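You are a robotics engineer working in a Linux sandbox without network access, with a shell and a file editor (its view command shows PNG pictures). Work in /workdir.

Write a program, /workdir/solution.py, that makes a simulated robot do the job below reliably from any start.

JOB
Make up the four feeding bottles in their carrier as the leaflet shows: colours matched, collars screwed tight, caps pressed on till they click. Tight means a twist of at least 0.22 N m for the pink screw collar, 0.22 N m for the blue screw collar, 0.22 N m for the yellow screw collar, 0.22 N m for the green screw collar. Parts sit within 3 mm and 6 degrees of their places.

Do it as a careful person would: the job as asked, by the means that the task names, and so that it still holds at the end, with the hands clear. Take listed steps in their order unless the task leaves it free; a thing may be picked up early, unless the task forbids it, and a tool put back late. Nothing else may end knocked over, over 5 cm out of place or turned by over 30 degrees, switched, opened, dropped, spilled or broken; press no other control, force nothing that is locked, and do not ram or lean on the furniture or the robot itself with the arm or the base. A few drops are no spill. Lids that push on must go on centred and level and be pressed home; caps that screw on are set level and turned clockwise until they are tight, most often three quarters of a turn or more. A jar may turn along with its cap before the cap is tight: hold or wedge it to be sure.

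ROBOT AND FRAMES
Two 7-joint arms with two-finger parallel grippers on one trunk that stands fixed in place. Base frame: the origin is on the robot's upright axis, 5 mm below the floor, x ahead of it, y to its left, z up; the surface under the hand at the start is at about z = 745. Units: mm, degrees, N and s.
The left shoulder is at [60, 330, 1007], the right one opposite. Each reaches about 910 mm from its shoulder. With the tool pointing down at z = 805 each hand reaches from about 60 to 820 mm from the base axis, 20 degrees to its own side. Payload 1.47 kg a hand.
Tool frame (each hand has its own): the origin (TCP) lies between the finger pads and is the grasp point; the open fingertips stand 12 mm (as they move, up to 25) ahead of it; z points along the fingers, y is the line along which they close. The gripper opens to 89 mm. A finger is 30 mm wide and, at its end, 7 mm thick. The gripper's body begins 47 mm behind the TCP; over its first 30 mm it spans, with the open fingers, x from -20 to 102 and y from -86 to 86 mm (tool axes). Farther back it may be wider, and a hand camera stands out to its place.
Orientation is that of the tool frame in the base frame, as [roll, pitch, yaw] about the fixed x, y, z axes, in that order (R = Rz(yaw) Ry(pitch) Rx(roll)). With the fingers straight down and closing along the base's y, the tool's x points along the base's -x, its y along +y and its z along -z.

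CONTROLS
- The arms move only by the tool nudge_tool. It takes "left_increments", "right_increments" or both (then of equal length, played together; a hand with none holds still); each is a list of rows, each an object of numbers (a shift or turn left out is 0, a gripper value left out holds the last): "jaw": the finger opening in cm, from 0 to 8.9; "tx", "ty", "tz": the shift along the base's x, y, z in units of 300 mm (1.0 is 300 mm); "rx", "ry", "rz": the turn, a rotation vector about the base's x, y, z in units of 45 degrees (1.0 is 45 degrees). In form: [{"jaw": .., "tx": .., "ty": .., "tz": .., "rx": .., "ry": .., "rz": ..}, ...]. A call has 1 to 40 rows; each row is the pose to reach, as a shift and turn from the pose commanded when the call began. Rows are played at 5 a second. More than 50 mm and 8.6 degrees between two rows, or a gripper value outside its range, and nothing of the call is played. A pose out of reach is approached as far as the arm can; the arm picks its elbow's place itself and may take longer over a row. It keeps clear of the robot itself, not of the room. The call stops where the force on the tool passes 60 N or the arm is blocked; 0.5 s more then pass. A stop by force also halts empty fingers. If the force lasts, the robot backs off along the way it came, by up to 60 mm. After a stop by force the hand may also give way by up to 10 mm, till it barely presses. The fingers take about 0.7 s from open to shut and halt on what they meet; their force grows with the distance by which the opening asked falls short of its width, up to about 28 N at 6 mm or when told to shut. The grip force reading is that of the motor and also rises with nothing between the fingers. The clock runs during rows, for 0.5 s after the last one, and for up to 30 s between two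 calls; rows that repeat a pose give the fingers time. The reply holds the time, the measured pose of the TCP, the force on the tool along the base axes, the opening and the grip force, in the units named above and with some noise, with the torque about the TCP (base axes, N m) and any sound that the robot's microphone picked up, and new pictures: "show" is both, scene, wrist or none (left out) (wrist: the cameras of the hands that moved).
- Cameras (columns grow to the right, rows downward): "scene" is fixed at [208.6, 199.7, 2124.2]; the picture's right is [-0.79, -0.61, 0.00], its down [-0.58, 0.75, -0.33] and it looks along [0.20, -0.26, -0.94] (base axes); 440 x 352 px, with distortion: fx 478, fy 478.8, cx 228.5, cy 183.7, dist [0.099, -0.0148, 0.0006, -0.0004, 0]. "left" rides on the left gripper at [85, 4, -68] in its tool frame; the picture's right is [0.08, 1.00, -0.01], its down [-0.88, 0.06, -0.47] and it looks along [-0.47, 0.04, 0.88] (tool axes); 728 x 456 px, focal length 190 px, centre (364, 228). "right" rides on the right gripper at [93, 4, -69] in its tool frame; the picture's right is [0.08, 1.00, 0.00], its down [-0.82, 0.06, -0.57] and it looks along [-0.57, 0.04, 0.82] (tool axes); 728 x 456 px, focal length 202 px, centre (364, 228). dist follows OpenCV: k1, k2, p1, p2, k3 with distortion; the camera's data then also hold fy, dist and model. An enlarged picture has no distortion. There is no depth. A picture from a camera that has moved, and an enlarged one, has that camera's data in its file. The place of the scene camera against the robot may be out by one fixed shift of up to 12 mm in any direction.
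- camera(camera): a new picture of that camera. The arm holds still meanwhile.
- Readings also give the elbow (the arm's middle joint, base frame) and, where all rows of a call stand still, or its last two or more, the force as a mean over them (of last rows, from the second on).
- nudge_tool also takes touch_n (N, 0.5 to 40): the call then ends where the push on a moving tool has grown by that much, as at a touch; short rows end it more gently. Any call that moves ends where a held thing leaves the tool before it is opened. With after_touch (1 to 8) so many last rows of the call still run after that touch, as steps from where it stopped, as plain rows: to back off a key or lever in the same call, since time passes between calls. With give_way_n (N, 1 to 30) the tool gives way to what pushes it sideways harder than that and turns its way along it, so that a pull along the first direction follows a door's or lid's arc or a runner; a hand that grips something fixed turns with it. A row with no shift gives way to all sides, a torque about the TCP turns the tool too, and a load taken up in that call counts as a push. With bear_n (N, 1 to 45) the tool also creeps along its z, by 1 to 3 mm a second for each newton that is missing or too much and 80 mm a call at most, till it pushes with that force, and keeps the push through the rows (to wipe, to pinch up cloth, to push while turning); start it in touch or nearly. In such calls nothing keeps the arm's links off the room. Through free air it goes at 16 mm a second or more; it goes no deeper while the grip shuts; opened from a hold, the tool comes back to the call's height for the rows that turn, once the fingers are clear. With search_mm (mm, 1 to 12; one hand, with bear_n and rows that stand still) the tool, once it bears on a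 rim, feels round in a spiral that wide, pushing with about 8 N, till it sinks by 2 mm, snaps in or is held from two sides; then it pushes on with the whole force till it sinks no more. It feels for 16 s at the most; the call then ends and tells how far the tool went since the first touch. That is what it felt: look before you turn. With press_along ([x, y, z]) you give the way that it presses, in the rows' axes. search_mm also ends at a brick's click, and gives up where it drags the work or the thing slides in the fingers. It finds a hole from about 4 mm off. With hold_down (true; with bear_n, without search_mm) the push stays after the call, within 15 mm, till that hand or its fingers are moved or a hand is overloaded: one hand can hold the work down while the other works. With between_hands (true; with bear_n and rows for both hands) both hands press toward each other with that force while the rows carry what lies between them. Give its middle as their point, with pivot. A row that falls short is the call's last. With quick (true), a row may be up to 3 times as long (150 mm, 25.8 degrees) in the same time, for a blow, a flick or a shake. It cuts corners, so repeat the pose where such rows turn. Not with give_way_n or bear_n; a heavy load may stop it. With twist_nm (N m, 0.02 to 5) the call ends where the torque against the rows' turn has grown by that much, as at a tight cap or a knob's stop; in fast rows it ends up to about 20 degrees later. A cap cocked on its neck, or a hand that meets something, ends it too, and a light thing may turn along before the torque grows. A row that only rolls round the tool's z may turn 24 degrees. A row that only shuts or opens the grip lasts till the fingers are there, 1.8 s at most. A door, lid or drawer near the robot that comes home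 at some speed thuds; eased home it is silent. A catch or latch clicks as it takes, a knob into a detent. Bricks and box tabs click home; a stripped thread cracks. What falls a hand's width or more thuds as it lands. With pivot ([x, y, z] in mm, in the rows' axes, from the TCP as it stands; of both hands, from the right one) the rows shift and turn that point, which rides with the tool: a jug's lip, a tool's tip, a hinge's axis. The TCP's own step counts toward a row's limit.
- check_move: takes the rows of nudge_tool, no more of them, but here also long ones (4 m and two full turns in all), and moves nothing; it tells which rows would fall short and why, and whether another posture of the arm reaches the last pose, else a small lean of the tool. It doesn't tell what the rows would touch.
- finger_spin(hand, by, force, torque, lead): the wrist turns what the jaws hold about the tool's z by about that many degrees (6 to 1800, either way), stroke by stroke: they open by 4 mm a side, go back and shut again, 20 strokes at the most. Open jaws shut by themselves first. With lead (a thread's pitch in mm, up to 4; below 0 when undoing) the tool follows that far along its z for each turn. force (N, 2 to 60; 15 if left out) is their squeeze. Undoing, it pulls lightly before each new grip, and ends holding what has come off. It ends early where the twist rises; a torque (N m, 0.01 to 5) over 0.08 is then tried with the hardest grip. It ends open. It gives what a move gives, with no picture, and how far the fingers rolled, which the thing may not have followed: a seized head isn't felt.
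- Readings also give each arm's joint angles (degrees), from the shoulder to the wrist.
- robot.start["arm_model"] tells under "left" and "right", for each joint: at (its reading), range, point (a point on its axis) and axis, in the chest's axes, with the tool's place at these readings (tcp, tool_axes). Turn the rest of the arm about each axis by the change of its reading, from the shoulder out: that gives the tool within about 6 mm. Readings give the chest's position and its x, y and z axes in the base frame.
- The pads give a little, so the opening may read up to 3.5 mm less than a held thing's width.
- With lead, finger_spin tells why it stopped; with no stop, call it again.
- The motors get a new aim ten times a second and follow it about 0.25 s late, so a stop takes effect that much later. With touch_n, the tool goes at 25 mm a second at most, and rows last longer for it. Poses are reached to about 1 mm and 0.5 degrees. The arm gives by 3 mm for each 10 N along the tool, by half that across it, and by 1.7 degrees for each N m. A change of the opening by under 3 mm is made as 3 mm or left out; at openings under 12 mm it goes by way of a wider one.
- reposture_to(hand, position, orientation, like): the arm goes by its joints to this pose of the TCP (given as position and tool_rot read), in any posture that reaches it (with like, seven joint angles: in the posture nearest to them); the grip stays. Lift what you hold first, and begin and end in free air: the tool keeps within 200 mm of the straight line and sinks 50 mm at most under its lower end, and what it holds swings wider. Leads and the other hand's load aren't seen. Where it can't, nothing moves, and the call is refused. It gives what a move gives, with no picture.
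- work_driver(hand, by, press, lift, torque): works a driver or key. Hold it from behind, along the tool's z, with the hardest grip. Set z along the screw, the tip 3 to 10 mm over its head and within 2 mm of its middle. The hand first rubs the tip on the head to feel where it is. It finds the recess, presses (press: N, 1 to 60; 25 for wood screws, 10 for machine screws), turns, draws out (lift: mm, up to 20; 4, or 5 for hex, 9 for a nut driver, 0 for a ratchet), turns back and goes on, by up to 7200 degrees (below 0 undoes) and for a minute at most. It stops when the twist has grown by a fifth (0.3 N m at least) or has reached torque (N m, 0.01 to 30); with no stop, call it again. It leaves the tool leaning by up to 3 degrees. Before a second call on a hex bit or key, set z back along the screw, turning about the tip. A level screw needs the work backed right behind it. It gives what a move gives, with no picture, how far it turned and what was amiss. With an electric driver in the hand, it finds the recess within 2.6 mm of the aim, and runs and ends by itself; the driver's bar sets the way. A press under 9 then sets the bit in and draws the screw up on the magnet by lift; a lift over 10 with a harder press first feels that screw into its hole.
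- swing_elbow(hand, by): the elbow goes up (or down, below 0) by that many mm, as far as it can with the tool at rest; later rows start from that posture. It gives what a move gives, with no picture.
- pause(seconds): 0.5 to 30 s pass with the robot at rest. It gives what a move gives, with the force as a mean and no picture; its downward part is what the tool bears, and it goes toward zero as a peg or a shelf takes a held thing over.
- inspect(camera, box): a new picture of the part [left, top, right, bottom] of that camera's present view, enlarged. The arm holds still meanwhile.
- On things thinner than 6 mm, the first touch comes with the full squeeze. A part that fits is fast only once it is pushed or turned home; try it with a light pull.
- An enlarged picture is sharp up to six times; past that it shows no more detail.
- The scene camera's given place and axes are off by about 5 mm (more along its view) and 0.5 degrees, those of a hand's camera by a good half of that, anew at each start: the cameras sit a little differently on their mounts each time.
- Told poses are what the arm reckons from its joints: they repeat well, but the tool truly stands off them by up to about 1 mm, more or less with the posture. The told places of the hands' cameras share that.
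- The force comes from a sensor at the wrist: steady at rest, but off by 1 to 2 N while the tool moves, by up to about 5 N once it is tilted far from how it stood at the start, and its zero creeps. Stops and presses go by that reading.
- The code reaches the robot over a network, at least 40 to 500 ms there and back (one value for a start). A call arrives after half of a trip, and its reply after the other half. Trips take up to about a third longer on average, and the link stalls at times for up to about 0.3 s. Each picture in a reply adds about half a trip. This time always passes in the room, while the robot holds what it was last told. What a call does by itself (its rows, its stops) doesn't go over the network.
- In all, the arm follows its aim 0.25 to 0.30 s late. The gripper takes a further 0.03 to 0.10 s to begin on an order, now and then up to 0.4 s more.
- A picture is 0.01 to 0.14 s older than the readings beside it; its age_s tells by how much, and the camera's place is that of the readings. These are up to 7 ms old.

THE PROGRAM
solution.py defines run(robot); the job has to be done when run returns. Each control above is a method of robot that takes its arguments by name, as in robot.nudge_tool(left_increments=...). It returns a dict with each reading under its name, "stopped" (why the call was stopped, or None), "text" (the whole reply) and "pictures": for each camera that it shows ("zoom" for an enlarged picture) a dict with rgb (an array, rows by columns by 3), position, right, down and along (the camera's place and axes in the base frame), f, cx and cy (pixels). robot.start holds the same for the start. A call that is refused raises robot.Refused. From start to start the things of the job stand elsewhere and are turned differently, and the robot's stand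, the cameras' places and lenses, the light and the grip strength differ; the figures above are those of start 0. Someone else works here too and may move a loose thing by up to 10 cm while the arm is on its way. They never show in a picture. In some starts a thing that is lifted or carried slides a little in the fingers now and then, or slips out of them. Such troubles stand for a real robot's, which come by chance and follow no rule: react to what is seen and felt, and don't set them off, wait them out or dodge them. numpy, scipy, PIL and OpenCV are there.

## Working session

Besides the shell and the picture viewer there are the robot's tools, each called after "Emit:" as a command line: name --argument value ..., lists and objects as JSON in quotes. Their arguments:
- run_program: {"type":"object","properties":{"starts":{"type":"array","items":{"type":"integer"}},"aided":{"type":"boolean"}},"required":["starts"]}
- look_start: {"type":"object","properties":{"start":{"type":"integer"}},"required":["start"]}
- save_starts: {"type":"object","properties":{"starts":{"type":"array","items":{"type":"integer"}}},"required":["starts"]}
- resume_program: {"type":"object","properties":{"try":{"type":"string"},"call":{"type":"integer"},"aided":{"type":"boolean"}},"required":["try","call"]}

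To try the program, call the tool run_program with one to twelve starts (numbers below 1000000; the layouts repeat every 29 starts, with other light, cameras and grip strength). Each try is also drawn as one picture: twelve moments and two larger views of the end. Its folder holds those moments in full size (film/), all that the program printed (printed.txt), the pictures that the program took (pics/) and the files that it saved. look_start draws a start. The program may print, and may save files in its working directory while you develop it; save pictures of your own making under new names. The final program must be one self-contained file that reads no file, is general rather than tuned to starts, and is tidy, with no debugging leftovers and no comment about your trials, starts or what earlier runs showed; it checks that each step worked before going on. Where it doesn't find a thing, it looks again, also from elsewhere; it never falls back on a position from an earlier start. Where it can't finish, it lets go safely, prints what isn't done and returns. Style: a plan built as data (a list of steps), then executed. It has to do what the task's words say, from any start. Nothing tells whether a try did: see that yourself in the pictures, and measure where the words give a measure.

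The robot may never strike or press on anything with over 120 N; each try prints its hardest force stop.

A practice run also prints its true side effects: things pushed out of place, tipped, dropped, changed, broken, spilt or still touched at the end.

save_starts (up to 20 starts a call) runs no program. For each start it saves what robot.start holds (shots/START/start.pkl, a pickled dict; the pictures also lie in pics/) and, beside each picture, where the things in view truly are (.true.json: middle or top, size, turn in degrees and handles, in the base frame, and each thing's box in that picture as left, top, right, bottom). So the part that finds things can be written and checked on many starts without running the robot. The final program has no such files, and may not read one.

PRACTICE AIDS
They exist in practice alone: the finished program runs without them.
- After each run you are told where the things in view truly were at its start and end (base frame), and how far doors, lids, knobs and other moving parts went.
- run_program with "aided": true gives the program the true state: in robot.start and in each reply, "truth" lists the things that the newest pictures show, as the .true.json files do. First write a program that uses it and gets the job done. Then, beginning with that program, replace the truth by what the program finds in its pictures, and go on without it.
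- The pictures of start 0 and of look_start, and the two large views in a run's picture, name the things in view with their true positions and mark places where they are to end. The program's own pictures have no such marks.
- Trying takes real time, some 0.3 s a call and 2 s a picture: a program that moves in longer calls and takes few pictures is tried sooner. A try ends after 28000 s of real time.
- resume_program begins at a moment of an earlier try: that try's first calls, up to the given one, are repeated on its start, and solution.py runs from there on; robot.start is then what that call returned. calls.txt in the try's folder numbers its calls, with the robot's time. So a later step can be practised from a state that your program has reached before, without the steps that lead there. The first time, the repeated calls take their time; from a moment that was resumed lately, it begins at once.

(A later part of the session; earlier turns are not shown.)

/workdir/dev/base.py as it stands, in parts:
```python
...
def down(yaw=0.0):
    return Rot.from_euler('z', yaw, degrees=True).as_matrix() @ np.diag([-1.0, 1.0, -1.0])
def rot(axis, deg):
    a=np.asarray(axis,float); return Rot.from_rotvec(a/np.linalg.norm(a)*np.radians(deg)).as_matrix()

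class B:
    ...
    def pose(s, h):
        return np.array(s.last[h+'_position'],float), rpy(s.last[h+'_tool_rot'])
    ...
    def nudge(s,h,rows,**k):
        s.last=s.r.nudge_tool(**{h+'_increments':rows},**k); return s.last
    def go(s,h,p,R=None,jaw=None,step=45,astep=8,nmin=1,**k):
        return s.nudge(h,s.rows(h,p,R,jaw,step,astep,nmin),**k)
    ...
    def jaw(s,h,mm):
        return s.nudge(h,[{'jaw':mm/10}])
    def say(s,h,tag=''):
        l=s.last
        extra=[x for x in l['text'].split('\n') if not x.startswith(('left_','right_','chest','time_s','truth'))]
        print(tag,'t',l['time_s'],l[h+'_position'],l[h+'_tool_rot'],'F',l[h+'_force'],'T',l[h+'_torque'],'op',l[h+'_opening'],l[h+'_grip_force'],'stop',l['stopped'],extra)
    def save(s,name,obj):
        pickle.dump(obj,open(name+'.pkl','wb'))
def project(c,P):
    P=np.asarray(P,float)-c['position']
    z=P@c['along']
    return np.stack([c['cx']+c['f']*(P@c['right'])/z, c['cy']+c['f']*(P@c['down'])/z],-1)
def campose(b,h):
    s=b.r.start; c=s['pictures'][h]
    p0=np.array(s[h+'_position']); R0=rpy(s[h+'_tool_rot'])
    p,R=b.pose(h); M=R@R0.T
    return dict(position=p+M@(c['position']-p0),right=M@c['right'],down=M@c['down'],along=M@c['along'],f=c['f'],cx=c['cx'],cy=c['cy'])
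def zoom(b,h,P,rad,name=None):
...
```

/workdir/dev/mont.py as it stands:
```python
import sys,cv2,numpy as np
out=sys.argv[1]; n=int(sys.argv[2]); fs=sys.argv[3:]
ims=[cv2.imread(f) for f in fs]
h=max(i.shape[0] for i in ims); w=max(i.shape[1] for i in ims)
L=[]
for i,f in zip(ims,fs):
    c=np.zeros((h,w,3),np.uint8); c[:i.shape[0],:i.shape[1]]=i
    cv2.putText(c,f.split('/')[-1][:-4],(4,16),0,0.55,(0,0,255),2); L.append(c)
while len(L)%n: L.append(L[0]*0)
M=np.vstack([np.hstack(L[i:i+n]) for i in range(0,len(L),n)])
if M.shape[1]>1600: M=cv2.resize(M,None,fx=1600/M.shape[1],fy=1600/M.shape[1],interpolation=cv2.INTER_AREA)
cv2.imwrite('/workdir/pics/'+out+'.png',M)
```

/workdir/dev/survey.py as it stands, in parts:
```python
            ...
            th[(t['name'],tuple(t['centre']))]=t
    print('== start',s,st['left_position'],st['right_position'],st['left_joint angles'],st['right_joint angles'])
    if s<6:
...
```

```bash
cd /workdir/runs/006*; ls; grep -v "^{'name" printed.txt | cut -c1-250; tail -1 calls.txt
```

```text
calls.txt
film
film.png
g_20.pkl
g_56.pkl
g_open.pkl
g_side.pkl
g_side2.pkl
held_bottle.pkl
held_collar.pkl
held_teat.pkl
held_tube.pkl
heldu_bottle.pkl
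heldu_collar.pkl
heldu_teat.pkl
heldu_tube.pkl
pics
printed.txt
s_bottle.pkl
s_collar.pkl
s_teat.pkl
s_tube.pkl
solution.py
u_bottle.pkl
u_collar.pkl
u_teat.pkl
u_tube.pkl
 t 11.2 [450.2, 130.4, 915.5] [16.7, -90.0, 73.5] F [-4.0, -1.7, 0.7] T [0.12, 0.0, 0.59] op 88.8 0.0 stop None ["left joints allow a turn about the tool's z of: [20.0, -330.0]"]
[43.6, 32.2, -54.0, 135.6, 95.4, 115.5, -155.9]
touch 89 t 25.2 [369.7, -59.6, 747.1] [-180.0, 0.2, -0.2] F [0.4, -0.4, 0.5] T [0.0, 0.05, 0.02] op 88.8 0.1 stop stopped in row 14 (right hand): the force on the tool changed by as much as was asked; the commanded pose now lies on the row's line, as
touch 70 t 30.7 [371.8, -59.5, 749.2] [179.8, -0.2, 0.3] F [0.1, -0.5, 0.8] T [0.04, 0.01, 0.0] op 69.9 0.4 stop stopped in row 13 (right hand): the force on the tool changed by as much as was asked; the commanded pose now lies on the row's line, as 
touch 56 t 36.0 [370.8, -59.3, 752.4] [-179.9, 0.1, -0.2] F [0.3, -0.3, 0.3] T [0.04, -0.01, 0.01] op 56.0 0.0 stop stopped in row 11 (right hand): the force on the tool changed by as much as was asked; the commanded pose now lies on the row's line, 
touch 44 t 41.3 [370.1, -59.1, 754.3] [-179.9, 0.1, -0.1] F [0.4, -0.2, 0.5] T [0.03, 0.01, 0.02] op 43.9 0.0 stop stopped in row 11 (right hand): the force on the tool changed by as much as was asked; the commanded pose now lies on the row's line, a
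touch 22 t 46.2 [370.6, -59.5, 755.8] [179.8, -0.3, -0.1] F [0.0, 0.0, 0.5] T [0.02, 0.01, 0.01] op 22.0 0.1 stop stopped in row 10 (right hand): the force on the tool changed by as much as was asked; the commanded pose now lies on the row's line, as
touch 6 t 51.2 [370.0, -59.4, 755.7] [-179.8, 0.1, 0.4] F [0.1, -0.2, 0.6] T [0.04, -0.01, 0.0] op 6.0 0.0 stop stopped in row 9 (right hand): the force on the tool changed by as much as was asked; the commanded pose now lies on the row's line, as fa
bottle t 58.7 [531.2, -169.7, 842.7] [-179.7, -0.1, 0.0] F [0.4, -0.1, -0.1] T [0.02, 0.06, 0.01] op 76.8 0.2 stop None ["right joints allow a turn about the tool's z of: [160.0, -230.0]"]
shut t 60.4 [531.1, -169.7, 843.1] [-179.9, 0.1, 0.0] F [0.1, -0.1, 0.4] T [0.01, 0.04, 0.02] op 53.2 27.7 stop None ["right joints allow a turn about the tool's z of: [160.0, -230.0]"]
lift t 62.0 [530.5, -170.2, 1019.1] [-179.9, 0.1, 0.1] F [0.1, -0.2, -0.4] T [0.02, 0.01, 0.0] op 53.2 28.0 stop None ["right joints allow a turn about the tool's z of: [150.0, -190.0]"]
down t 73.8 [530.7, -169.9, 843.0] [-180.0, 0.2, -0.3] F [0.5, 0.1, -0.3] T [0.02, -0.01, 0.0] op 53.2 27.8 stop stopped in row 10 (right hand): the force on the tool changed by as much as was asked; the commanded pose now lies on the row's line, as 
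tube t 82.1 [438.0, -290.0, 826.3] [-179.9, 0.1, 0.2] F [-0.1, -0.3, 0.2] T [0.06, -0.03, 0.01] op 45.2 0.1 stop None ["right joints allow a turn about the tool's z of: [170.0, -180.0]"]
shut t 83.3 [437.9, -290.0, 826.3] [-179.9, 0.1, 0.2] F [-0.1, -0.5, 0.4] T [0.07, -0.02, 0.01] op 22.0 27.8 stop None ["right joints allow a turn about the tool's z of: [170.0, -180.0]"]
lift t 84.9 [437.6, -288.6, 1019.4] [-179.9, 0.1, 0.2] F [-0.2, -0.2, -0.2] T [0.03, -0.04, 0.0] op 22.0 27.3 stop None ["right joints allow a turn about the tool's z of: [180.0, -190.0]"]
down t 96.7 [437.7, -289.4, 826.4] [-179.7, 0.1, 0.0] F [-0.2, -0.2, 0.2] T [0.02, -0.03, 0.02] op 22.0 27.9 stop stopped in row 10 (right hand): the force on the tool changed by as much as was asked; the commanded pose now lies on the row's line, as
teat t 103.8 [378.4, -269.4, 766.9] [-180.0, -0.1, -0.1] F [-0.1, -0.3, -0.1] T [0.05, -0.03, 0.01] op 54.9 0.0 stop None ["right joints allow a turn about the tool's z of: [160.0, -180.0]"]
shut t 105.5 [378.3, -269.0, 767.5] [-180.0, -0.1, 0.0] F [-0.4, -0.5, 0.9] T [0.08, -0.05, 0.0] op 26.0 27.6 stop None ["right joints allow a turn about the tool's z of: [160.0, -180.0]"]
lift t 107.4 [377.5, -268.8, 1018.7] [-180.0, 0.0, 0.0] F [0.2, -0.2, -0.4] T [0.04, 0.0, 0.01] op 26.0 28.0 stop None ["right joints allow a turn about the tool's z of: [240.0, -260.0]"]
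down t 121.1 [377.5, -269.4, 767.3] [180.0, -0.1, -0.1] F [0.4, 0.0, 0.2] T [-0.01, 0.02, 0.01] op 26.0 28.0 stop stopped in row 10 (right hand): the force on the tool changed by as much as was asked; the commanded pose now lies on the row's line, as
collar t 128.6 [315.5, -195.4, 760.2] [-179.8, -0.5, -0.1] F [-0.1, 0.1, 0.2] T [-0.01, -0.02, 0.01] op 74.8 0.0 stop None ["right joints allow a turn about the tool's z of: [170.0, -200.0]"]
shut t 130.3 [315.3, -195.5, 760.3] [-179.8, -0.5, -0.1] F [0.0, 0.2, 0.3] T [0.0, -0.01, 0.01] op 55.2 28.1 stop None ["right joints allow a turn about the tool's z of: [170.0, -200.0]"]
lift t 132.1 [315.6, -196.9, 1019.5] [-179.8, -0.5, -0.1] F [-0.1, -0.4, 0.1] T [0.06, -0.02, 0.0] op 55.2 27.9 stop None ["right joints allow a turn about the tool's z of: [230.0, -290.0]"]
down t 145.8 [315.1, -196.3, 760.2] [-179.8, -0.4, 0.1] F [-1.0, -0.8, 2.9] T [0.11, -0.01, 0.01] op 55.2 28.1 stop stopped in row 10 (right hand): the force on the tool changed by as much as was asked; the commanded pose now lies on the row's line, 
87 148.2 s nudge_tool
```

```bash
cd /workdir; cat > dev/rect.py <<'E'
import sys; sys.path.insert(0,'dev')
from base import *
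def rect(c,O,ex,ey,xr,yr,k,grid=10):
    xs=np.arange(xr[0],xr[1],1/k); ys=np.arange(yr[1],yr[0],-1/k)
    P=O+xs[None,:,None]*ex+ys[:,None,None]*ey
    u=project(c,P).astype(np.float32)
    im=cv2.remap(c['rgb'],u[...,0]-.5,u[...,1]-.5,cv2.INTER_CUBIC)
    im=(255*(im/255.)**0.7).astype(np.uint8)
    o=im.copy()
    for x in range(-300,300,grid):
        X=int(round((x-xr[0])*k)); cv2.line(o,(X,0),(X,9999),(255,0,0) if x else (0,0,255),1); cv2.putText(im,str(x),(X+1,12),0,0.35,(255,0,0),1)
    for y in range(-300,400,grid):
        Y=int(round((yr[1]-y)*k)); cv2.line(o,(0,Y),(9999,Y),(255,0,0) if y else (0,0,255),1); cv2.putText(im,str(y),(0,Y-1),0,0.35,(255,0,0),1)
    return cv2.addWeighted(im,.7,o,.3,0)
def hs(L):
    h=max(i.shape[0] for i in L); return np.hstack([np.pad(i,((0,h-i.shape[0]),(0,4),(0,0))) for i in L])
if __name__=='__main__':
    D='runs/006_start2/'
    def get(n):
        r=pickle.load(open(D+n+'.pkl','rb')); return r
    X=np.array([1.,0,0]);Z=np.array([0,0,1.])
    L=[rect(get(n)['pictures']['zoom'],np.array([450,-120,940.]),X,Z,(-100,100) if 'side' not in n else (-60,140),(-40,140),2.2,20) for n in ['g_open','g_56','g_20']]
    L2=[rect(get('g_side')['pictures']['zoom'],np.array([450,-120,940.]),X,Z,(-60,140),(-40,140),3,20),rect(get('g_side2')['pictures']['zoom'],np.array([450,-120,940.]),X,Z,(-200,200),(-40,300),1.6,20)]
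    a,b=hs(L),hs(L2); w=max(a.shape[1],b.shape[1])
    cv2.imwrite('pics/a.png',np.vstack([np.pad(i,((0,0),(0,w-i.shape[1]),(0,0))) for i in (a,b)])[...,::-1])
    L=[]
    for n,z,xr,yr,k in [('bottle',843,(-40,40),(-10,125),5),('tube',826.3,(-30,30),(-10,90),7),('teat',767.3,(-30,30),(-10,50),7),('collar',760.3,(-35,35),(-10,40),6)]:
        h=get('held_'+n); p=np.array(h['right_position'])
        L.append(rect(get('s_'+n)['pictures']['zoom'],p-[0,0,z-735],X,Z,xr,yr,k))
    cv2.imwrite('pics/b.png',hs(L)[...,::-1])
E
python3 dev/rect.py; python3 dev/mont.py c 3 runs/006_start2/pics/*_right.png $(ls runs/006_start2/pics/*zoom.png | sed -n '7p;9p;11p;13p'); grep "^{'name" runs/006_start2/printed.txt | cut -c1-60
```

```text
{'name': 'bottle carrier', 'centre': [527.0, 11.0, 749.0], '
{'name': 'pink feeding bottle', 'centre': [494.0, -359.0, 79
{'name': 'vent tube', 'centre': [632.0, 283.0, 773.0], 'size
{'name': 'latex teat', 'centre': [482.0, 314.0, 754.0], 'siz
{'name': 'blue feeding bottle', 'centre': [531.0, -170.0, 79
{'name': 'vent tube', 'centre': [571.0, 250.0, 773.0], 'size
{'name': 'latex teat', 'centre': [426.0, 270.0, 754.0], 'siz
{'name': 'yellow feeding bottle', 'centre': [637.0, 398.0, 7
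{'name': 'vent tube', 'centre': [535.0, -280.0, 749.0], 'siz
{'name': 'latex teat', 'centre': [378.0, -269.0, 754.0], 'si
{'name': 'green feeding bottle', 'centre': [641.0, 217.0, 79
{'name': 'vent tube', 'centre': [438.0, -289.0, 773.0], 'siz
{'name': 'latex teat', 'centre': [312.0, -265.0, 754.0], 'si
{'name': 'pink screw collar', 'centre': [315.0, -196.0, 746.
{'name': 'teat cap', 'centre': [581.0, 322.0, 755.0], 'size'
{'name': 'blue screw collar', 'centre': [431.0, 381.0, 746.0
```

View /workdir/pics/a.png

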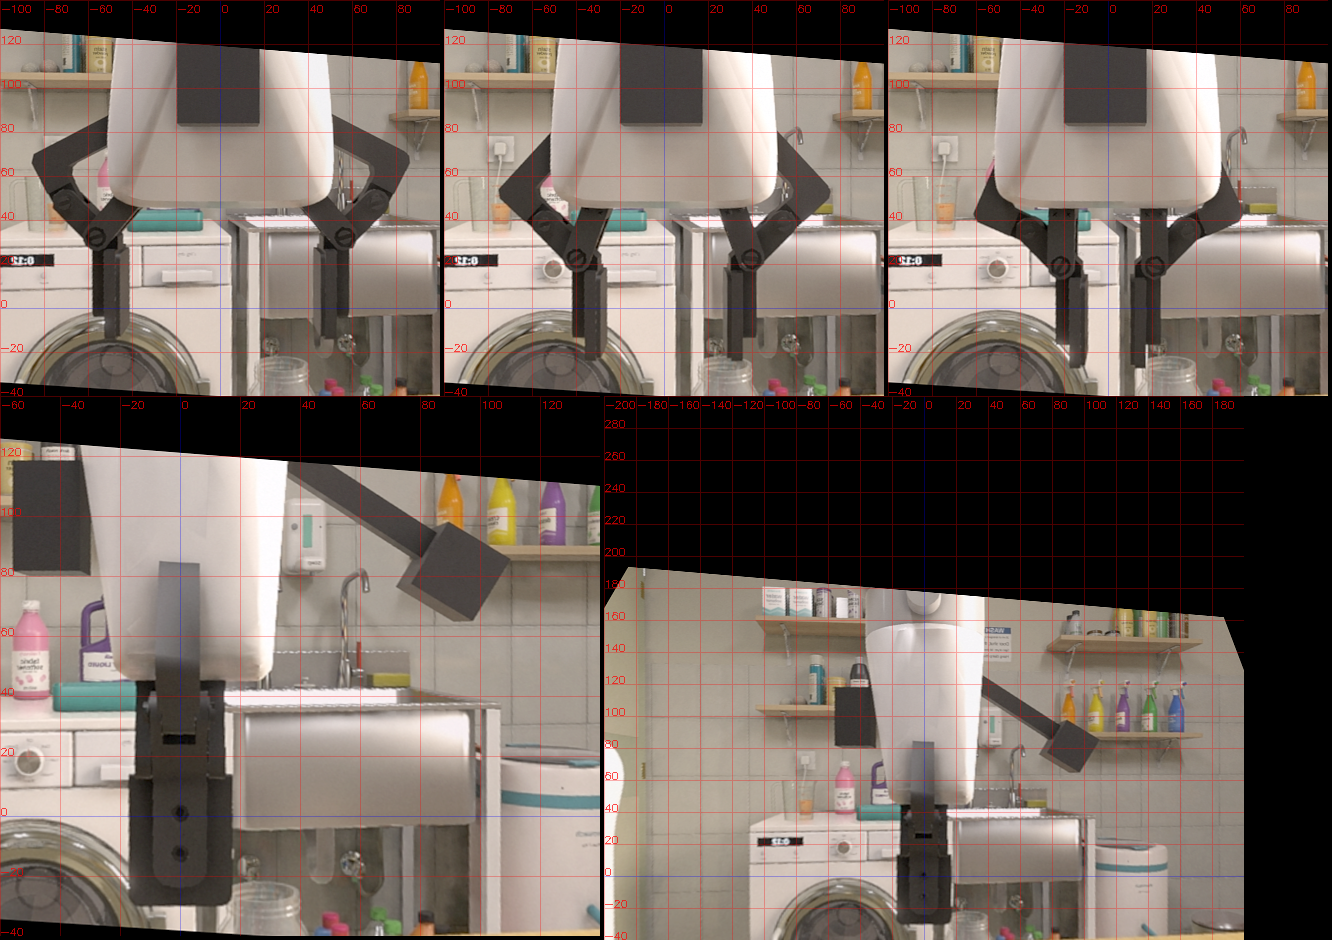

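View /workdir/pics/b.png

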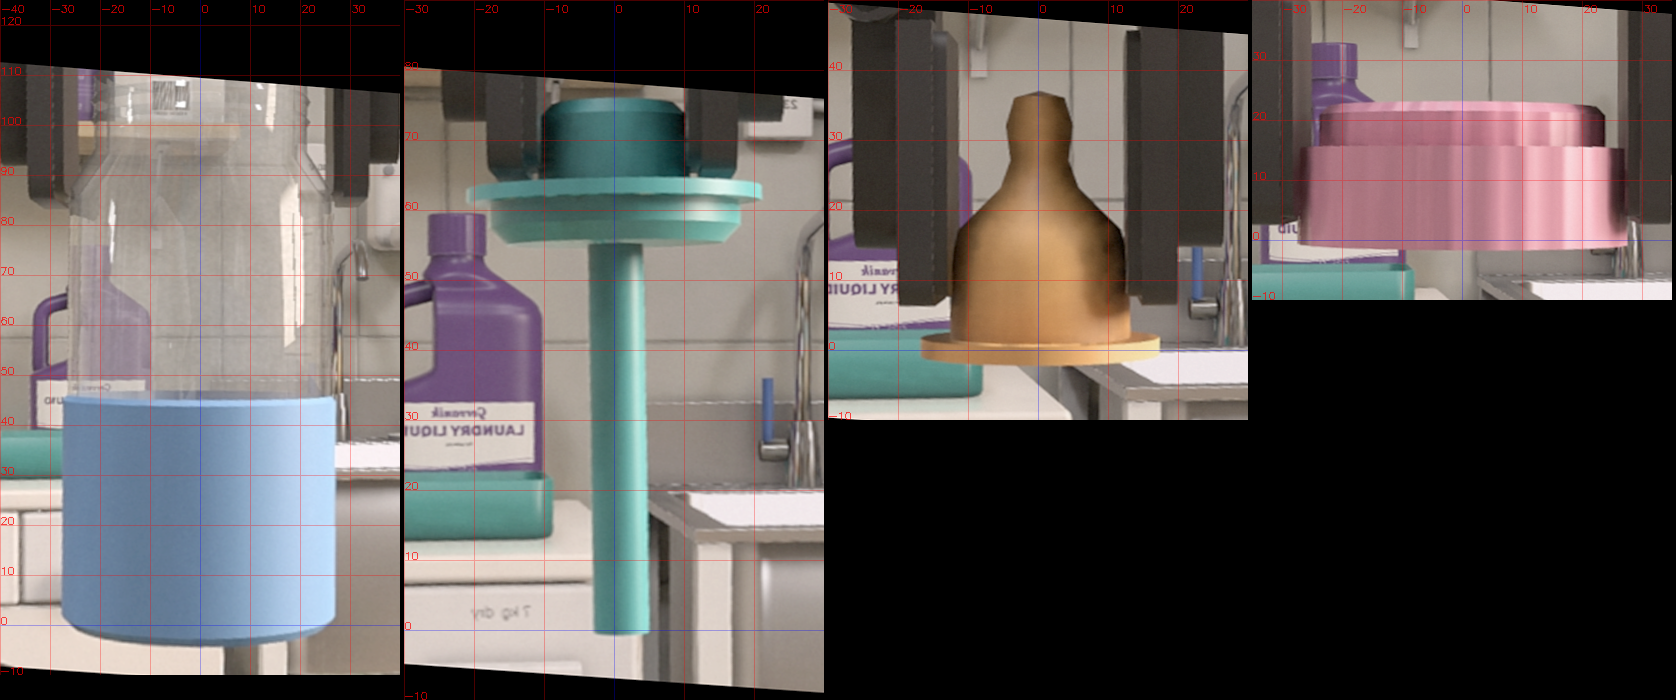

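View /workdir/pics/c.png

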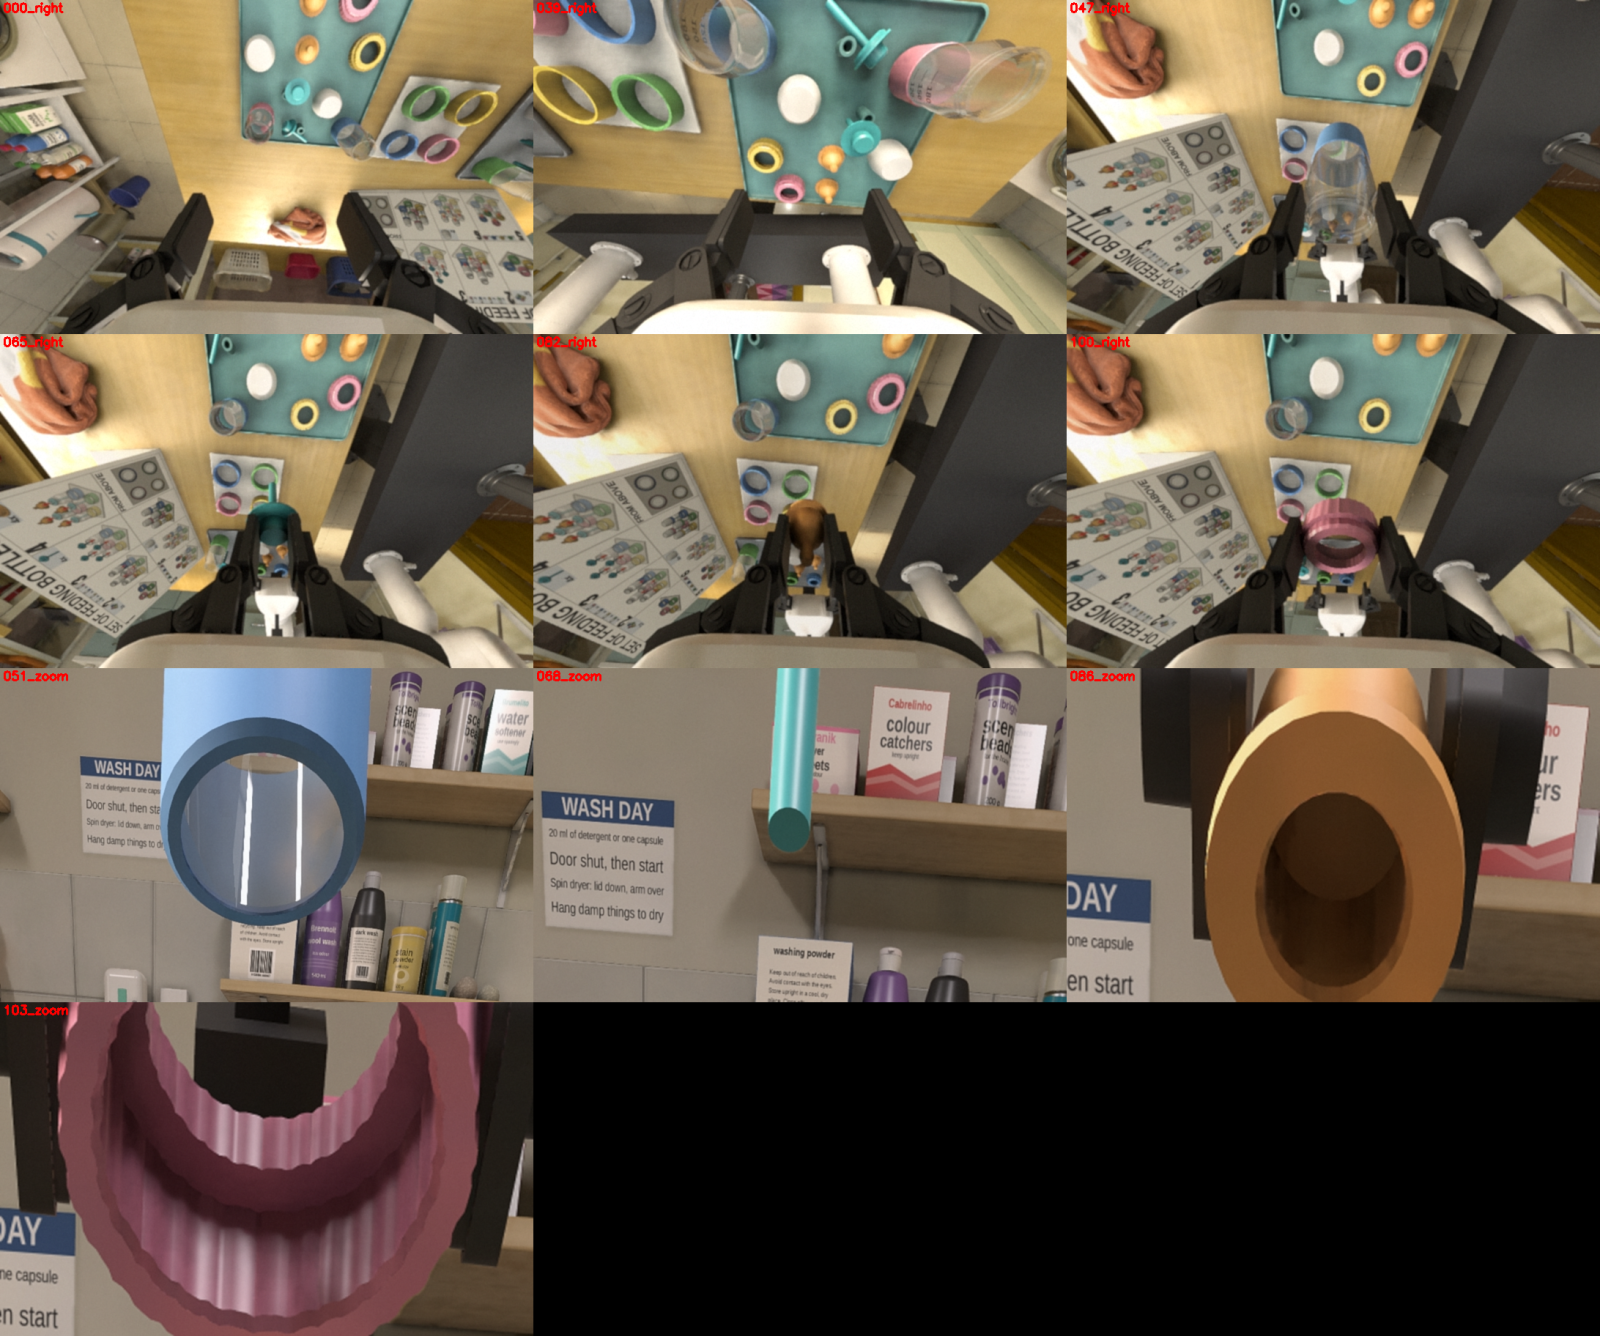

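```bash
cd /workdir; python3 - <<'E'
import re
s=open('dev/base.py').read()
s=s.replace("""        print(tag,'t',l['time_s']""","""        extra=[x for x in extra if 'joints allow' not in x and not x.startswith('stopped in')]
        l=dict(l); l['stopped']=l['stopped'] and l['stopped'][:90]
        print(tag,'t',l['time_s']""")
s+='''
def fine(b,h,p,R,tag=None,**k):
    b.go(h,p,R,**k)
    for i in range(3):
        q,Q=b.pose(h); e=np.array(p)-q
        if tag: print(tag,'err',np.round(e,1),np.round(np.degrees(Rot.from_matrix(R@Q.T).as_rotvec()),1))
        if np.abs(e).max()<0.25: break
        b.go(h,p,R)
def tr(b,*names):
    for t in b.last['truth']:
        if any(n in t['name'] for n in names) and np.hypot(t['centre'][0]-527,t['centre'][1]-11)<100: print('     T',t['name'],t['centre'],t['yaw'],t['tilt'],t['foot_top_z'])
'''
open('dev/base.py','w').write(s)
E
cat > dev/e4.py <<'E'
def run(robot):
    b=B(robot); H='right'; D=down(180)
    b.last=robot.reposture_to(hand='left',position=[450,300,1000],orientation=[180,0,0],like=[0,-10,0,110,0,80,0])
    b.last=robot.reposture_to(hand='right',position=[450,-300,1000],orientation=[180,0,0],like=[0,-10,0,110,0,80,0])
    RL=np.array([[0,0,1],[-1,0,0],[0,-1,0]],float).T
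    b.go('left',[500,220,905],rot([0,0,1],25)@RL); b.say('left')
    P=[578.8,51.5]
    def pick(xy,z,w,shut):
        b.go(H,[*xy,1000],D,jaw=w,nmin=4)
        fine(b,H,[*xy,z+30],D,'pre'); fine(b,H,[*xy,z],D,'at',step=10)
        b.jaw(H,shut); b.say(H,'shut')
        b.go(H,[*xy,1000]); b.say(H,'lift')
    def put(z,w,depth,**k):
        b.go(H,[*P,1000],D); fine(b,H,[*P,z+depth],D,'over')
        b.go(H,[*P,z-4],D,step=2,touch_n=4); b.say(H,'down')
        b.nudge(H,[{}]*3,bear_n=10,search_mm=3); b.say(H,'search')
        tr(b,'')
        zoom(b,'left',[*P,845],60)
        if w: b.jaw(H,w); b.say(H,'open'); b.go(H,[*P,1000],D); tr(b,'')
    pick([494,-359],855,70,0); put(857,65,40)
    pick([438,-289],827,45,0); put(827-735-62.2+848.4,40,20)
    pick([378,-269],765,55,30); put(765-735+851,45,20)
    pick([315,-196],760,75,0); put(760-735+840,0,45)
    for i in range(3):
        b.last=robot.finger_spin(hand=H,by=180,force=20,torque=0.25,lead=3); b.say(H,'spin'); tr(b,'pink','carrier')
        zoom(b,'left',[*P,845],60)
    b.go(H,[*P,1000],D,jaw=80)
    b.go(H,[400,-270,900],D,show='wrist'); b.save('tray',b.last)
E
cat dev/base.py dev/e4.py > solution.py
```

```text
(no output)
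```

Emit:
run_program --starts '[2]' --aided true

```text
start 2: the program ran to its end; ended at 225 s after 88 calls; force stops 0; side effects: none; picture: runs/007_start2/film.png
truly, at the start (base frame, mm): bottle carrier middle [527.0, 11.0, 749.0], turned -97.0 degrees; pink feeding bottle middle [494.0, -359.0, 790.0], turned -173.0 degrees; vent tube middle [632.0, 283.0, 773.0], turned -14.0 degrees; latex teat middle [482.0, 314.0, 754.0], turned -91.0 degrees; blue feeding bottle middle [531.0, -170.0, 790.0], turned 158.0 degrees; vent tube middle [571.0, 250.0, 773.0], turned -23.0 degrees; latex teat middle [426.0, 270.0, 754.0], turned 67.0 degrees; yellow feeding bottle middle [637.0, 398.0, 790.0], turned 133.0 degrees; vent tube middle [535.0, -280.0, 749.0], turned -43.0 degrees; latex teat middle [378.0, -269.0, 754.0], turned -67.0 degrees; green feeding bottle middle [641.0, 217.0, 790.0], turned 49.0 degrees; vent tube middle [438.0, -289.0, 773.0], turned -16.0 degrees; latex teat middle [312.0, -265.0, 754.0], turned -75.0 degrees; pink screw collar middle [315.0, -196.0, 746.0], turned 18.0 degrees; teat cap middle [581.0, 322.0, 755.0], turned -4.0 degrees; blue screw collar middle [431.0, 381.0, 746.0], turned -103.0 degrees
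truly, at the end (base frame, mm): bottle carrier middle [526.0, 14.0, 749.0], turned -100.0 degrees; pink feeding bottle middle [579.0, 52.0, 796.0], turned 107.0 degrees; vent tube middle [632.0, 283.0, 773.0], turned -14.0 degrees; latex teat middle [482.0, 314.0, 754.0], turned -91.0 degrees; blue feeding bottle middle [531.0, -170.0, 790.0], turned 158.0 degrees; vent tube middle [571.0, 250.0, 773.0], turned -23.0 degrees; latex teat middle [426.0, 270.0, 754.0], turned 67.0 degrees; yellow feeding bottle middle [637.0, 398.0, 790.0], turned 133.0 degrees; vent tube middle [540.0, -285.0, 749.0], turned -43.0 degrees; latex teat middle [578.0, 51.0, 873.0], turned -159.0 degrees; green feeding bottle middle [641.0, 217.0, 790.0], turned 49.0 degrees; vent tube middle [579.0, 52.0, 828.0], turned -108.0 degrees; latex teat middle [312.0, -265.0, 754.0], turned -75.0 degrees; pink screw collar middle [579.0, 52.0, 857.0], turned -161.0 degrees; teat cap middle [581.0, 322.0, 755.0], turned -4.0 degrees; blue screw collar middle [431.0, 381.0, 746.0], turned -103.0 degrees
82.0, 52.0, 828.0] -14.0 0 [789.0, 866.0]
pre err [-0.3  0.6 -1.1] [-0.2 -0.2  0. ]
pre err [ 0.5 -0.5  0.1] [0.1 0.3 0. ]
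pre err [-0.5  0.4  0.2] [-0.2 -0.1  0. ]
at err [-0.3 -0.1  0.2] [ 0.5 -0.  -0. ]
at err [0.2 0.2 0. ] [-0.3  0.  -0. ]
shut t 152.3 [314.4, -196.4, 760.0] [-179.7, 0.0, 0.0] F [-0.1, -0.2, 0.2] T [0.01, -0.03, 0.0] op 55.2 28.1 stop None []
lift t 154.9 [314.7, -194.6, 1000.4] [-179.8, 0.0, 0.0] F [0.1, -0.1, -0.2] T [0.02, 0.0, 0.01] op 55.2 27.1 stop None []
over err [0.3 0.  1. ] [-0.2 -0.3  0. ]
over err [0.1 0.4 0.2] [0.2 0.1 0. ]
over err [-0.6 -0.4  0.3] [0.2 0.1 0. ]
down t 165.2 [579.6, 52.1, 881.2] [-179.8, 0.1, 0.0] F [0.4, -0.1, -0.2] T [0.02, 0.04, 0.01] op 55.2 28.1 stop stopped in row 18 (right hand): the force on the tool changed by as much as was asked; the []
search t 167.9 [582.2, 51.1, 871.2] [-179.6, 0.1, -0.2] F [0.0, 0.1, 0.7] T [0.02, 0.06, 0.01] op 55.2 27.6 stop stopped in row 3 (right hand): it sank and bears again, or is held from two sides; the com ['the right tool went since the first touch: [2.6, -0.9, -8.6]']
     T bottle carrier [528.0, 14.0, 749.0] -100.0 0 [731.0, 767.0]
     T pink feeding bottle [583.0, 51.0, 796.0] -156.0 0 [741.0, 852.0]
     T latex teat [583.0, 51.0, 873.0] -62.0 0 [854.0, 893.0]
     T vent tube [583.0, 51.0, 828.0] -11.0 0 [789.0, 866.0]
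     T pink screw collar [583.0, 51.0, 858.0] 19.0 0 [846.0, 869.0]
spin t 185.0 [582.1, 51.4, 869.9] [-179.0, 0.3, -0.8] F [-0.1, 0.0, 0.2] T [0.01, -0.01, 0.02] op 69.2 0.1 stop None ['fingers rolled: 180.0', 'strokes: 3']
     T bottle carrier [528.0, 14.0, 749.0] -100.0 0 [731.0, 767.0]
     T pink feeding bottle [583.0, 52.0, 796.0] 88.0 0 [741.0, 852.0]
     T pink screw collar [583.0, 52.0, 857.0] -161.0 0 [845.0, 869.0]
spin t 202.4 [581.3, 50.8, 869.9] [-178.7, 0.6, -0.7] F [0.0, -0.2, -0.2] T [0.03, -0.02, 0.0] op 69.2 0.0 stop None ['fingers rolled: 180.0', 'strokes: 3']
     T bottle carrier [527.0, 14.0, 749.0] -100.0 0 [731.0, 767.0]
     T pink feeding bottle [581.0, 51.0, 796.0] -90.0 0 [741.0, 852.0]
     T pink screw collar [581.0, 51.0, 857.0] 19.0 0 [845.0, 869.0]
spin t 219.8 [581.4, 50.4, 870.3] [-178.3, 0.4, -0.6] F [0.1, -0.1, -0.1] T [0.02, 0.0, 0.0] op 69.2 0.1 stop None ['fingers rolled: 180.0', 'strokes: 3']
     T bottle carrier [526.0, 14.0, 749.0] -100.0 0 [731.0, 767.0]
     T pink feeding bottle [579.0, 52.0, 796.0] 107.0 0 [741.0, 852.0]
     T pink screw collar [579.0, 52.0, 857.0] -161.0 0 [845.0, 868.0]
```

```bash
cd /workdir/runs/007*; cut -c1-400 printed.txt; tail -12 calls.txt; cd /workdir; python3 dev/mont.py c 3 runs/007*/pics/*zoom.png $(ls runs/007*/pics/*right.png | tail -1)
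```

```text
 t 10.8 [500.0, 219.5, 904.3] [61.0, -89.9, 54.0] F [-3.4, -2.1, 0.0] T [0.01, 0.02, 0.6] op 88.8 0.1 stop None []
pre err [ 0.3 -0.9 -0.2] [0.1 0.1 0. ]
pre err [ 0.6  0.5 -0.1] [0.1 0.1 0. ]
pre err [-0.1 -0.2  0.1] [-0.2 -0.3  0. ]
at err [-0.1  0.1  0.5] [ 0.1 -0.  -0. ]
at err [ 0.2  0.1 -0.5] [0.1 0.1 0. ]
at err [-0.7 -0.8  0.5] [ 0.1 -0.  -0. ]
shut t 20.5 [493.7, -359.1, 855.2] [-179.7, -0.4, 0.0] F [0.3, -0.2, 0.2] T [0.03, 0.03, 0.01] op 43.2 27.9 stop None []
lift t 21.9 [493.0, -359.5, 1000.0] [-179.7, 0.0, 0.0] F [-0.3, -0.4, -1.0] T [0.07, -0.05, 0.0] op 43.2 27.6 stop None []
over err [ 0.4 -0.2 -0.7] [-0.1  0.1 -0. ]
over err [0.5 0.  0.4] [-0.  -0.1 -0. ]
over err [-1.2 -0.2  1. ] [-0.  -0.1 -0. ]
down t 33.0 [579.2, 52.0, 861.3] [180.0, 0.0, 0.0] F [0.4, -0.2, 0.3] T [0.0, -0.03, 0.01] op 43.2 27.0 stop stopped in row 21 (right hand): the force on the tool changed by as much as was asked; the []
search t 50.2 [579.7, 48.6, 860.9] [-179.3, -0.3, -0.4] F [0.8, 2.3, 7.8] T [0.09, -0.03, 0.04] op 42.8 27.8 stop None ['the right tool went since the first touch: [0.5, -3.3, 0.0]']
     T bottle carrier [526.0, 13.0, 749.0] -100.0 0 [731.0, 767.0]
     T pink feeding bottle [580.0, 49.0, 797.0] -174.0 1 [741.0, 853.0]
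open t 51.8 [579.6, 48.6, 860.8] [-179.2, -0.3, -0.4] F [0.1, 0.0, 0.1] T [0.0, 0.01, 0.01] op 65.3 0.1 stop None []
     T bottle carrier [526.0, 13.0, 749.0] -100.0 0 [731.0, 767.0]
     T pink feeding bottle [580.0, 50.0, 796.0] -174.0 0 [741.0, 852.0]
pre err [0.3 0.1 0. ] [-0.1 -0.1  0. ]
pre err [0.  0.  0.1] [ 0.2  0.3 -0.4]
at err [-0.1  0.8 -0.3] [-0.1  0.  -0. ]
at err [ 0.4 -0.6 -0.1] [-0.1  0.  -0. ]
at err [-0.6  0.1  1. ] [ 0.3 -0.4 -0. ]
shut t 65.0 [437.7, -289.6, 827.8] [-179.9, 0.0, 0.0] F [0.2, -0.2, 0.1] T [0.01, 0.03, 0.01] op 22.0 28.1 stop None []
lift t 66.5 [437.7, -288.5, 999.3] [-179.9, -0.2, 0.0] F [-0.5, 0.0, -0.2] T [0.0, -0.07, 0.01] op 22.0 28.3 stop None []
over err [-0.3 -0.8 -0.5] [0.  0.2 0.1]
over err [0.8 0.9 0.1] [-0.3 -0.2  0.1]
over err [-0.5  0.   0.3] [ 0.4 -0.3  0.1]
down t 75.4 [578.7, 51.9, 882.4] [-180.0, -0.1, 0.4] F [0.2, -0.1, 0.6] T [0.01, 0.0, 0.01] op 22.0 27.7 stop stopped in row 12 (right hand): the force on the tool changed by as much as was asked; the []
search t 92.6 [578.9, 53.8, 881.8] [-179.8, -0.5, -0.6] F [-1.0, -2.7, 8.4] T [-0.19, 0.12, 0.03] op 22.0 28.0 stop None ['the right tool went since the first touch: [0.3, 1.9, -0.4]']
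     T bottle carrier [526.0, 14.0, 749.0] -100.0 0 [731.0, 767.0]
     T pink feeding bottle [580.0, 53.0, 796.0] -166.0 0 [741.0, 852.0]
     T vent tube [579.0, 54.0, 828.0] -16.0 0 [789.0, 866.0]
open t 94.2 [578.9, 53.7, 881.9] [-179.8, -0.5, -0.6] F [0.3, -0.1, 0.2] T [0.02, 0.03, 0.01] op 40.0 0.0 stop None []
     T bottle carrier [526.0, 14.0, 749.0] -100.0 0 [731.0, 767.0]
     T pink feeding bottle [580.0, 53.0, 796.0] -166.0 0 [741.0, 852.0]
     T vent tube [579.0, 53.0, 828.0] -15.0 0 [789.0, 866.0]
pre err [0.4 0.1 0.5] [-0.1 -0.1 -0.2]
pre err [-0.1  1.   0.6] [-0.1 -0.1  0.3]
pre err [-0.2 -0.7 -0.5] [-0.1 -0.1  0.3]
at err [-0.3  0.   1.1] [-0.1 -0.2 -0.2]
at err [-0.1  0.2 -0.5] [ 0.1 -0.   0.1]
at err [-0.2  0.2 -0.8] [ 0.  -0.   0.1]
shut t 108.6 [377.6, -268.4, 764.5] [-179.8, -0.2, -0.1] F [0.0, -0.1, 0.2] T [0.02, -0.02, 0.01] op 31.2 2.4 stop None []
lift t 110.6 [378.2, -269.1, 1000.2] [-179.8, -0.2, -0.1] F [0.0, -0.1, -0.3] T [0.01, -0.01, 0.0] op 31.2 2.7 stop None []
over err [-0.1 -1.   1.7] [-0.1  0.   0.1]
over err [-0.2  0.6  0. ] [ 0.3 -0.3  0.1]
over err [ 0.5 -0.3 -0.6] [-0.1  0.1  0.1]
down t 120.2 [579.2, 51.8, 892.1] [-179.9, 0.0, -0.1] F [0.2, 0.0, 0.0] T [0.0, 0.03, 0.0] op 31.2 2.8 stop stopped in row 7 (right hand): the force on the tool changed by as much as was asked; the  []
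search t 138.5 [581.2, 51.8, 881.2] [-179.7, -0.4, -0.6] F [-1.2, 1.9, 7.3] T [0.05, 0.04, 0.02] op 32.0 5.2 stop None ['the right tool went since the first touch: [2.0, -0.4, -0.8]']
     T bottle carrier [527.0, 14.0, 749.0] -100.0 0 [731.0, 767.0]
     T pink feeding bottle [582.0, 52.0, 796.0] -159.0 0 [741.0, 852.0]
     T latex teat [583.0, 52.0, 873.0] -66.0 0 [854.0, 893.0]
     T vent tube [583.0, 52.0, 828.0] -15.0 0 [789.0, 866.0]
open t 140.0 [581.2, 51.6, 881.1] [-179.6, -0.3, -0.6] F [-0.1, 0.0, 0.2] T [0.0, -0.02, 0.0] op 44.9 0.2 stop None []
     T bottle carrier [527.0, 14.0, 749.0] -100.0 0 [731.0, 767.0]
     T pink feeding bottle [582.0, 52.0, 796.0] -159.0 0 [741.0, 852.0]
     T latex teat [582.0, 52.0, 873.0] -66.0 0 [854.0, 893.0]
     T vent tube [582.0, 52.0, 828.0] -14.0 0 [789.0, 866.0]
pre err [-0.3  0.6 -1.1] [-0.2 -0.2  0. ]
pre err [ 0.5 -0.5  0.1] [0.1 0.3 0. ]
pre err [-0.5  0.4  0.2] [-0.2 -0.1  0. ]
at err [-0.3 -0.1  0.2] [ 0.5 -0.  -0. ]
at err [0.2 0.2 0. ] [-0.3  0.  -0. ]
shut t 152.3 [314.4, -196.4, 760.0] [-179.7, 0.0, 0.0] F [-0.1, -0.2, 0.2] T [0.01, -0.03, 0.0] op 55.2 28.1 stop None []
lift t 154.9 [314.7, -194.6, 1000.4] [-179.8, 0.0, 0.0] F [0.1, -0.1, -0.2] T [0.02, 0.0, 0.01] op 55.2 27.1 stop None []
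over err [0.3 0.  1. ] [-0.2 -0.3  0. ]
over err [0.1 0.4 0.2] [0.2 0.1 0. ]
over err [-0.6 -0.4  0.3] [0.2 0.1 0. ]
down t 165.2 [579.6, 52.1, 881.2] [-179.8, 0.1, 0.0] F [0.4, -0.1, -0.2] T [0.02, 0.04, 0.01] op 55.2 28.1 stop stopped in row 18 (right hand): the force on the tool changed by as much as was asked; the []
search t 167.9 [582.2, 51.1, 871.2] [-179.6, 0.1, -0.2] F [0.0, 0.1, 0.7] T [0.02, 0.06, 0.01] op 55.2 27.6 stop stopped in row 3 (right hand): it sank and bears again, or is held from two sides; the com ['the right tool went since the first touch: [2.6, -0.9, -8.6]']
     T bottle carrier [528.0, 14.0, 749.0] -100.0 0 [731.0, 767.0]
     T pink feeding bottle [583.0, 51.0, 796.0] -156.0 0 [741.0, 852.0]
     T latex teat [583.0, 51.0, 873.0] -62.0 0 [854.0, 893.0]
     T vent tube [583.0, 51.0, 828.0] -11.0 0 [789.0, 866.0]
     T pink screw collar [583.0, 51.0, 858.0] 19.0 0 [846.0, 869.0]
spin t 185.0 [582.1, 51.4, 869.9] [-179.0, 0.3, -0.8] F [-0.1, 0.0, 0.2] T [0.01, -0.01, 0.02] op 69.2 0.1 stop None ['fingers rolled: 180.0', 'strokes: 3']
     T bottle carrier [528.0, 14.0, 749.0] -100.0 0 [731.0, 767.0]
     T pink feeding bottle [583.0, 52.0, 796.0] 88.0 0 [741.0, 852.0]
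     T pink screw collar [583.0, 52.0, 857.0] -161.0 0 [845.0, 869.0]
spin t 202.4 [581.3, 50.8, 869.9] [-178.7, 0.6, -0.7] F [0.0, -0.2, -0.2] T [0.03, -0.02, 0.0] op 69.2 0.0 stop None ['fingers rolled: 180.0', 'strokes: 3']
     T bottle carrier [527.0, 14.0, 749.0] -100.0 0 [731.0, 767.0]
     T pink feeding bottle [581.0, 51.0, 796.0] -90.0 0 [741.0, 852.0]
     T pink screw collar [581.0, 51.0, 857.0] 19.0 0 [845.0, 869.0]
spin t 219.8 [581.4, 50.4, 870.3] [-178.3, 0.4, -0.6] F [0.1, -0.1, -0.1] T [0.02, 0.0, 0.0] op 69.2 0.1 stop None ['fingers rolled: 180.0', 'strokes: 3']
     T bottle carrier [526.0, 14.0, 749.0] -100.0 0 [731.0, 767.0]
     T pink feeding bottle [579.0, 52.0, 796.0] 107.0 0 [741.0, 852.0]
     T pink screw collar [579.0, 52.0, 857.0] -161.0 0 [845.0, 868.0]
77 161.0 s nudge_tool
78 165.2 s nudge_tool
79 167.9 s nudge_tool
80 168.0 s inspect
81 185.0 s finger_spin
82 185.1 s inspect
83 202.4 s finger_spin
84 202.5 s inspect
85 219.8 s finger_spin
86 219.9 s inspect
87 222.0 s nudge_tool
88 225.2 s nudge_tool
```

View /workdir/pics/c.png

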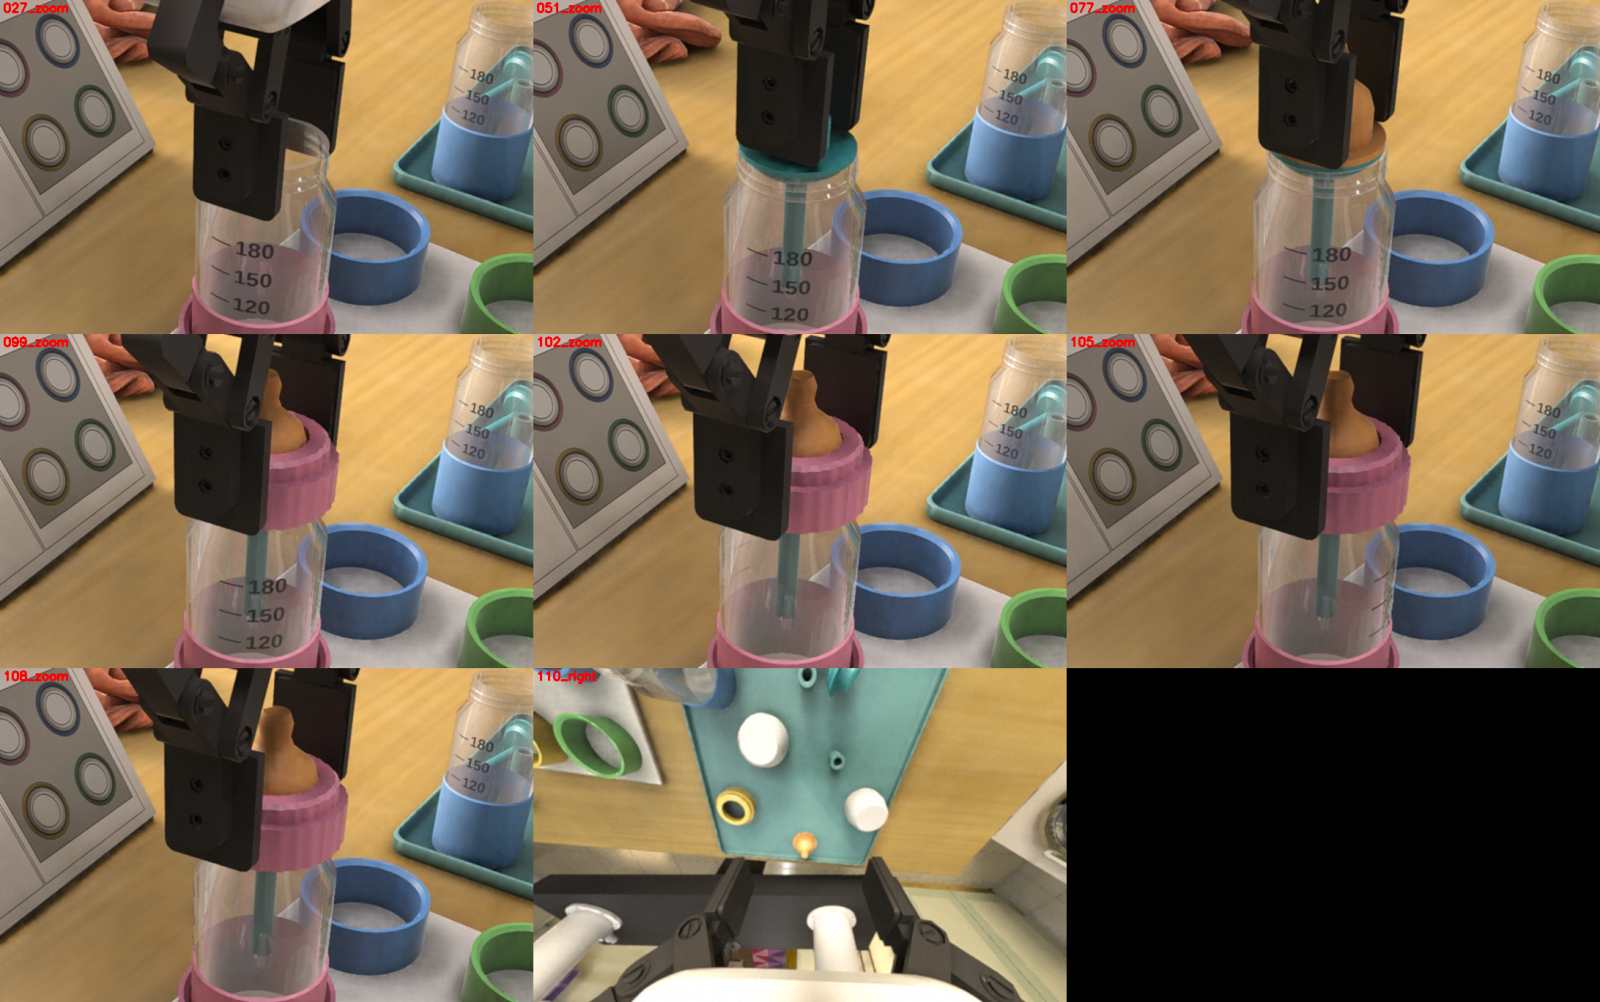

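```bash
cd /workdir; cat > dev/e5.py <<'E'
def yaws(b):
    d={t['name']:t for t in b.last['truth']}
    B_,C,K=d['pink feeding bottle'],d['pink screw collar'],d['bottle carrier']
    print('      bottle',B_['centre'],B_['yaw'],'collar',C['centre'],C['yaw'],C['tilt'],'rel',(C['yaw']-B_['yaw'])%360,'carrier',K['centre'],K['yaw'])
def run(robot):
    b=B(robot); H='right'; D=down(180)
    b.say(H); yaws(b)
    for stroke in range(3):
        b.jaw(H,64); p,R=b.pose(H)
        b.go(H,p,down(180+80),astep=8); b.jaw(H,0); b.say(H,'shut')
        for i in range(5):
            rows=[{'rz':-(k+1)*4/45} for k in range(8)]
            b.nudge(H,rows,bear_n=25,hold_down=True); b.say(H,'turn'); yaws(b)
            if abs(b.last['right_torque'][2])>0.45: return
E
cat dev/base.py dev/e5.py > solution.py
```

```text
(no output)
```

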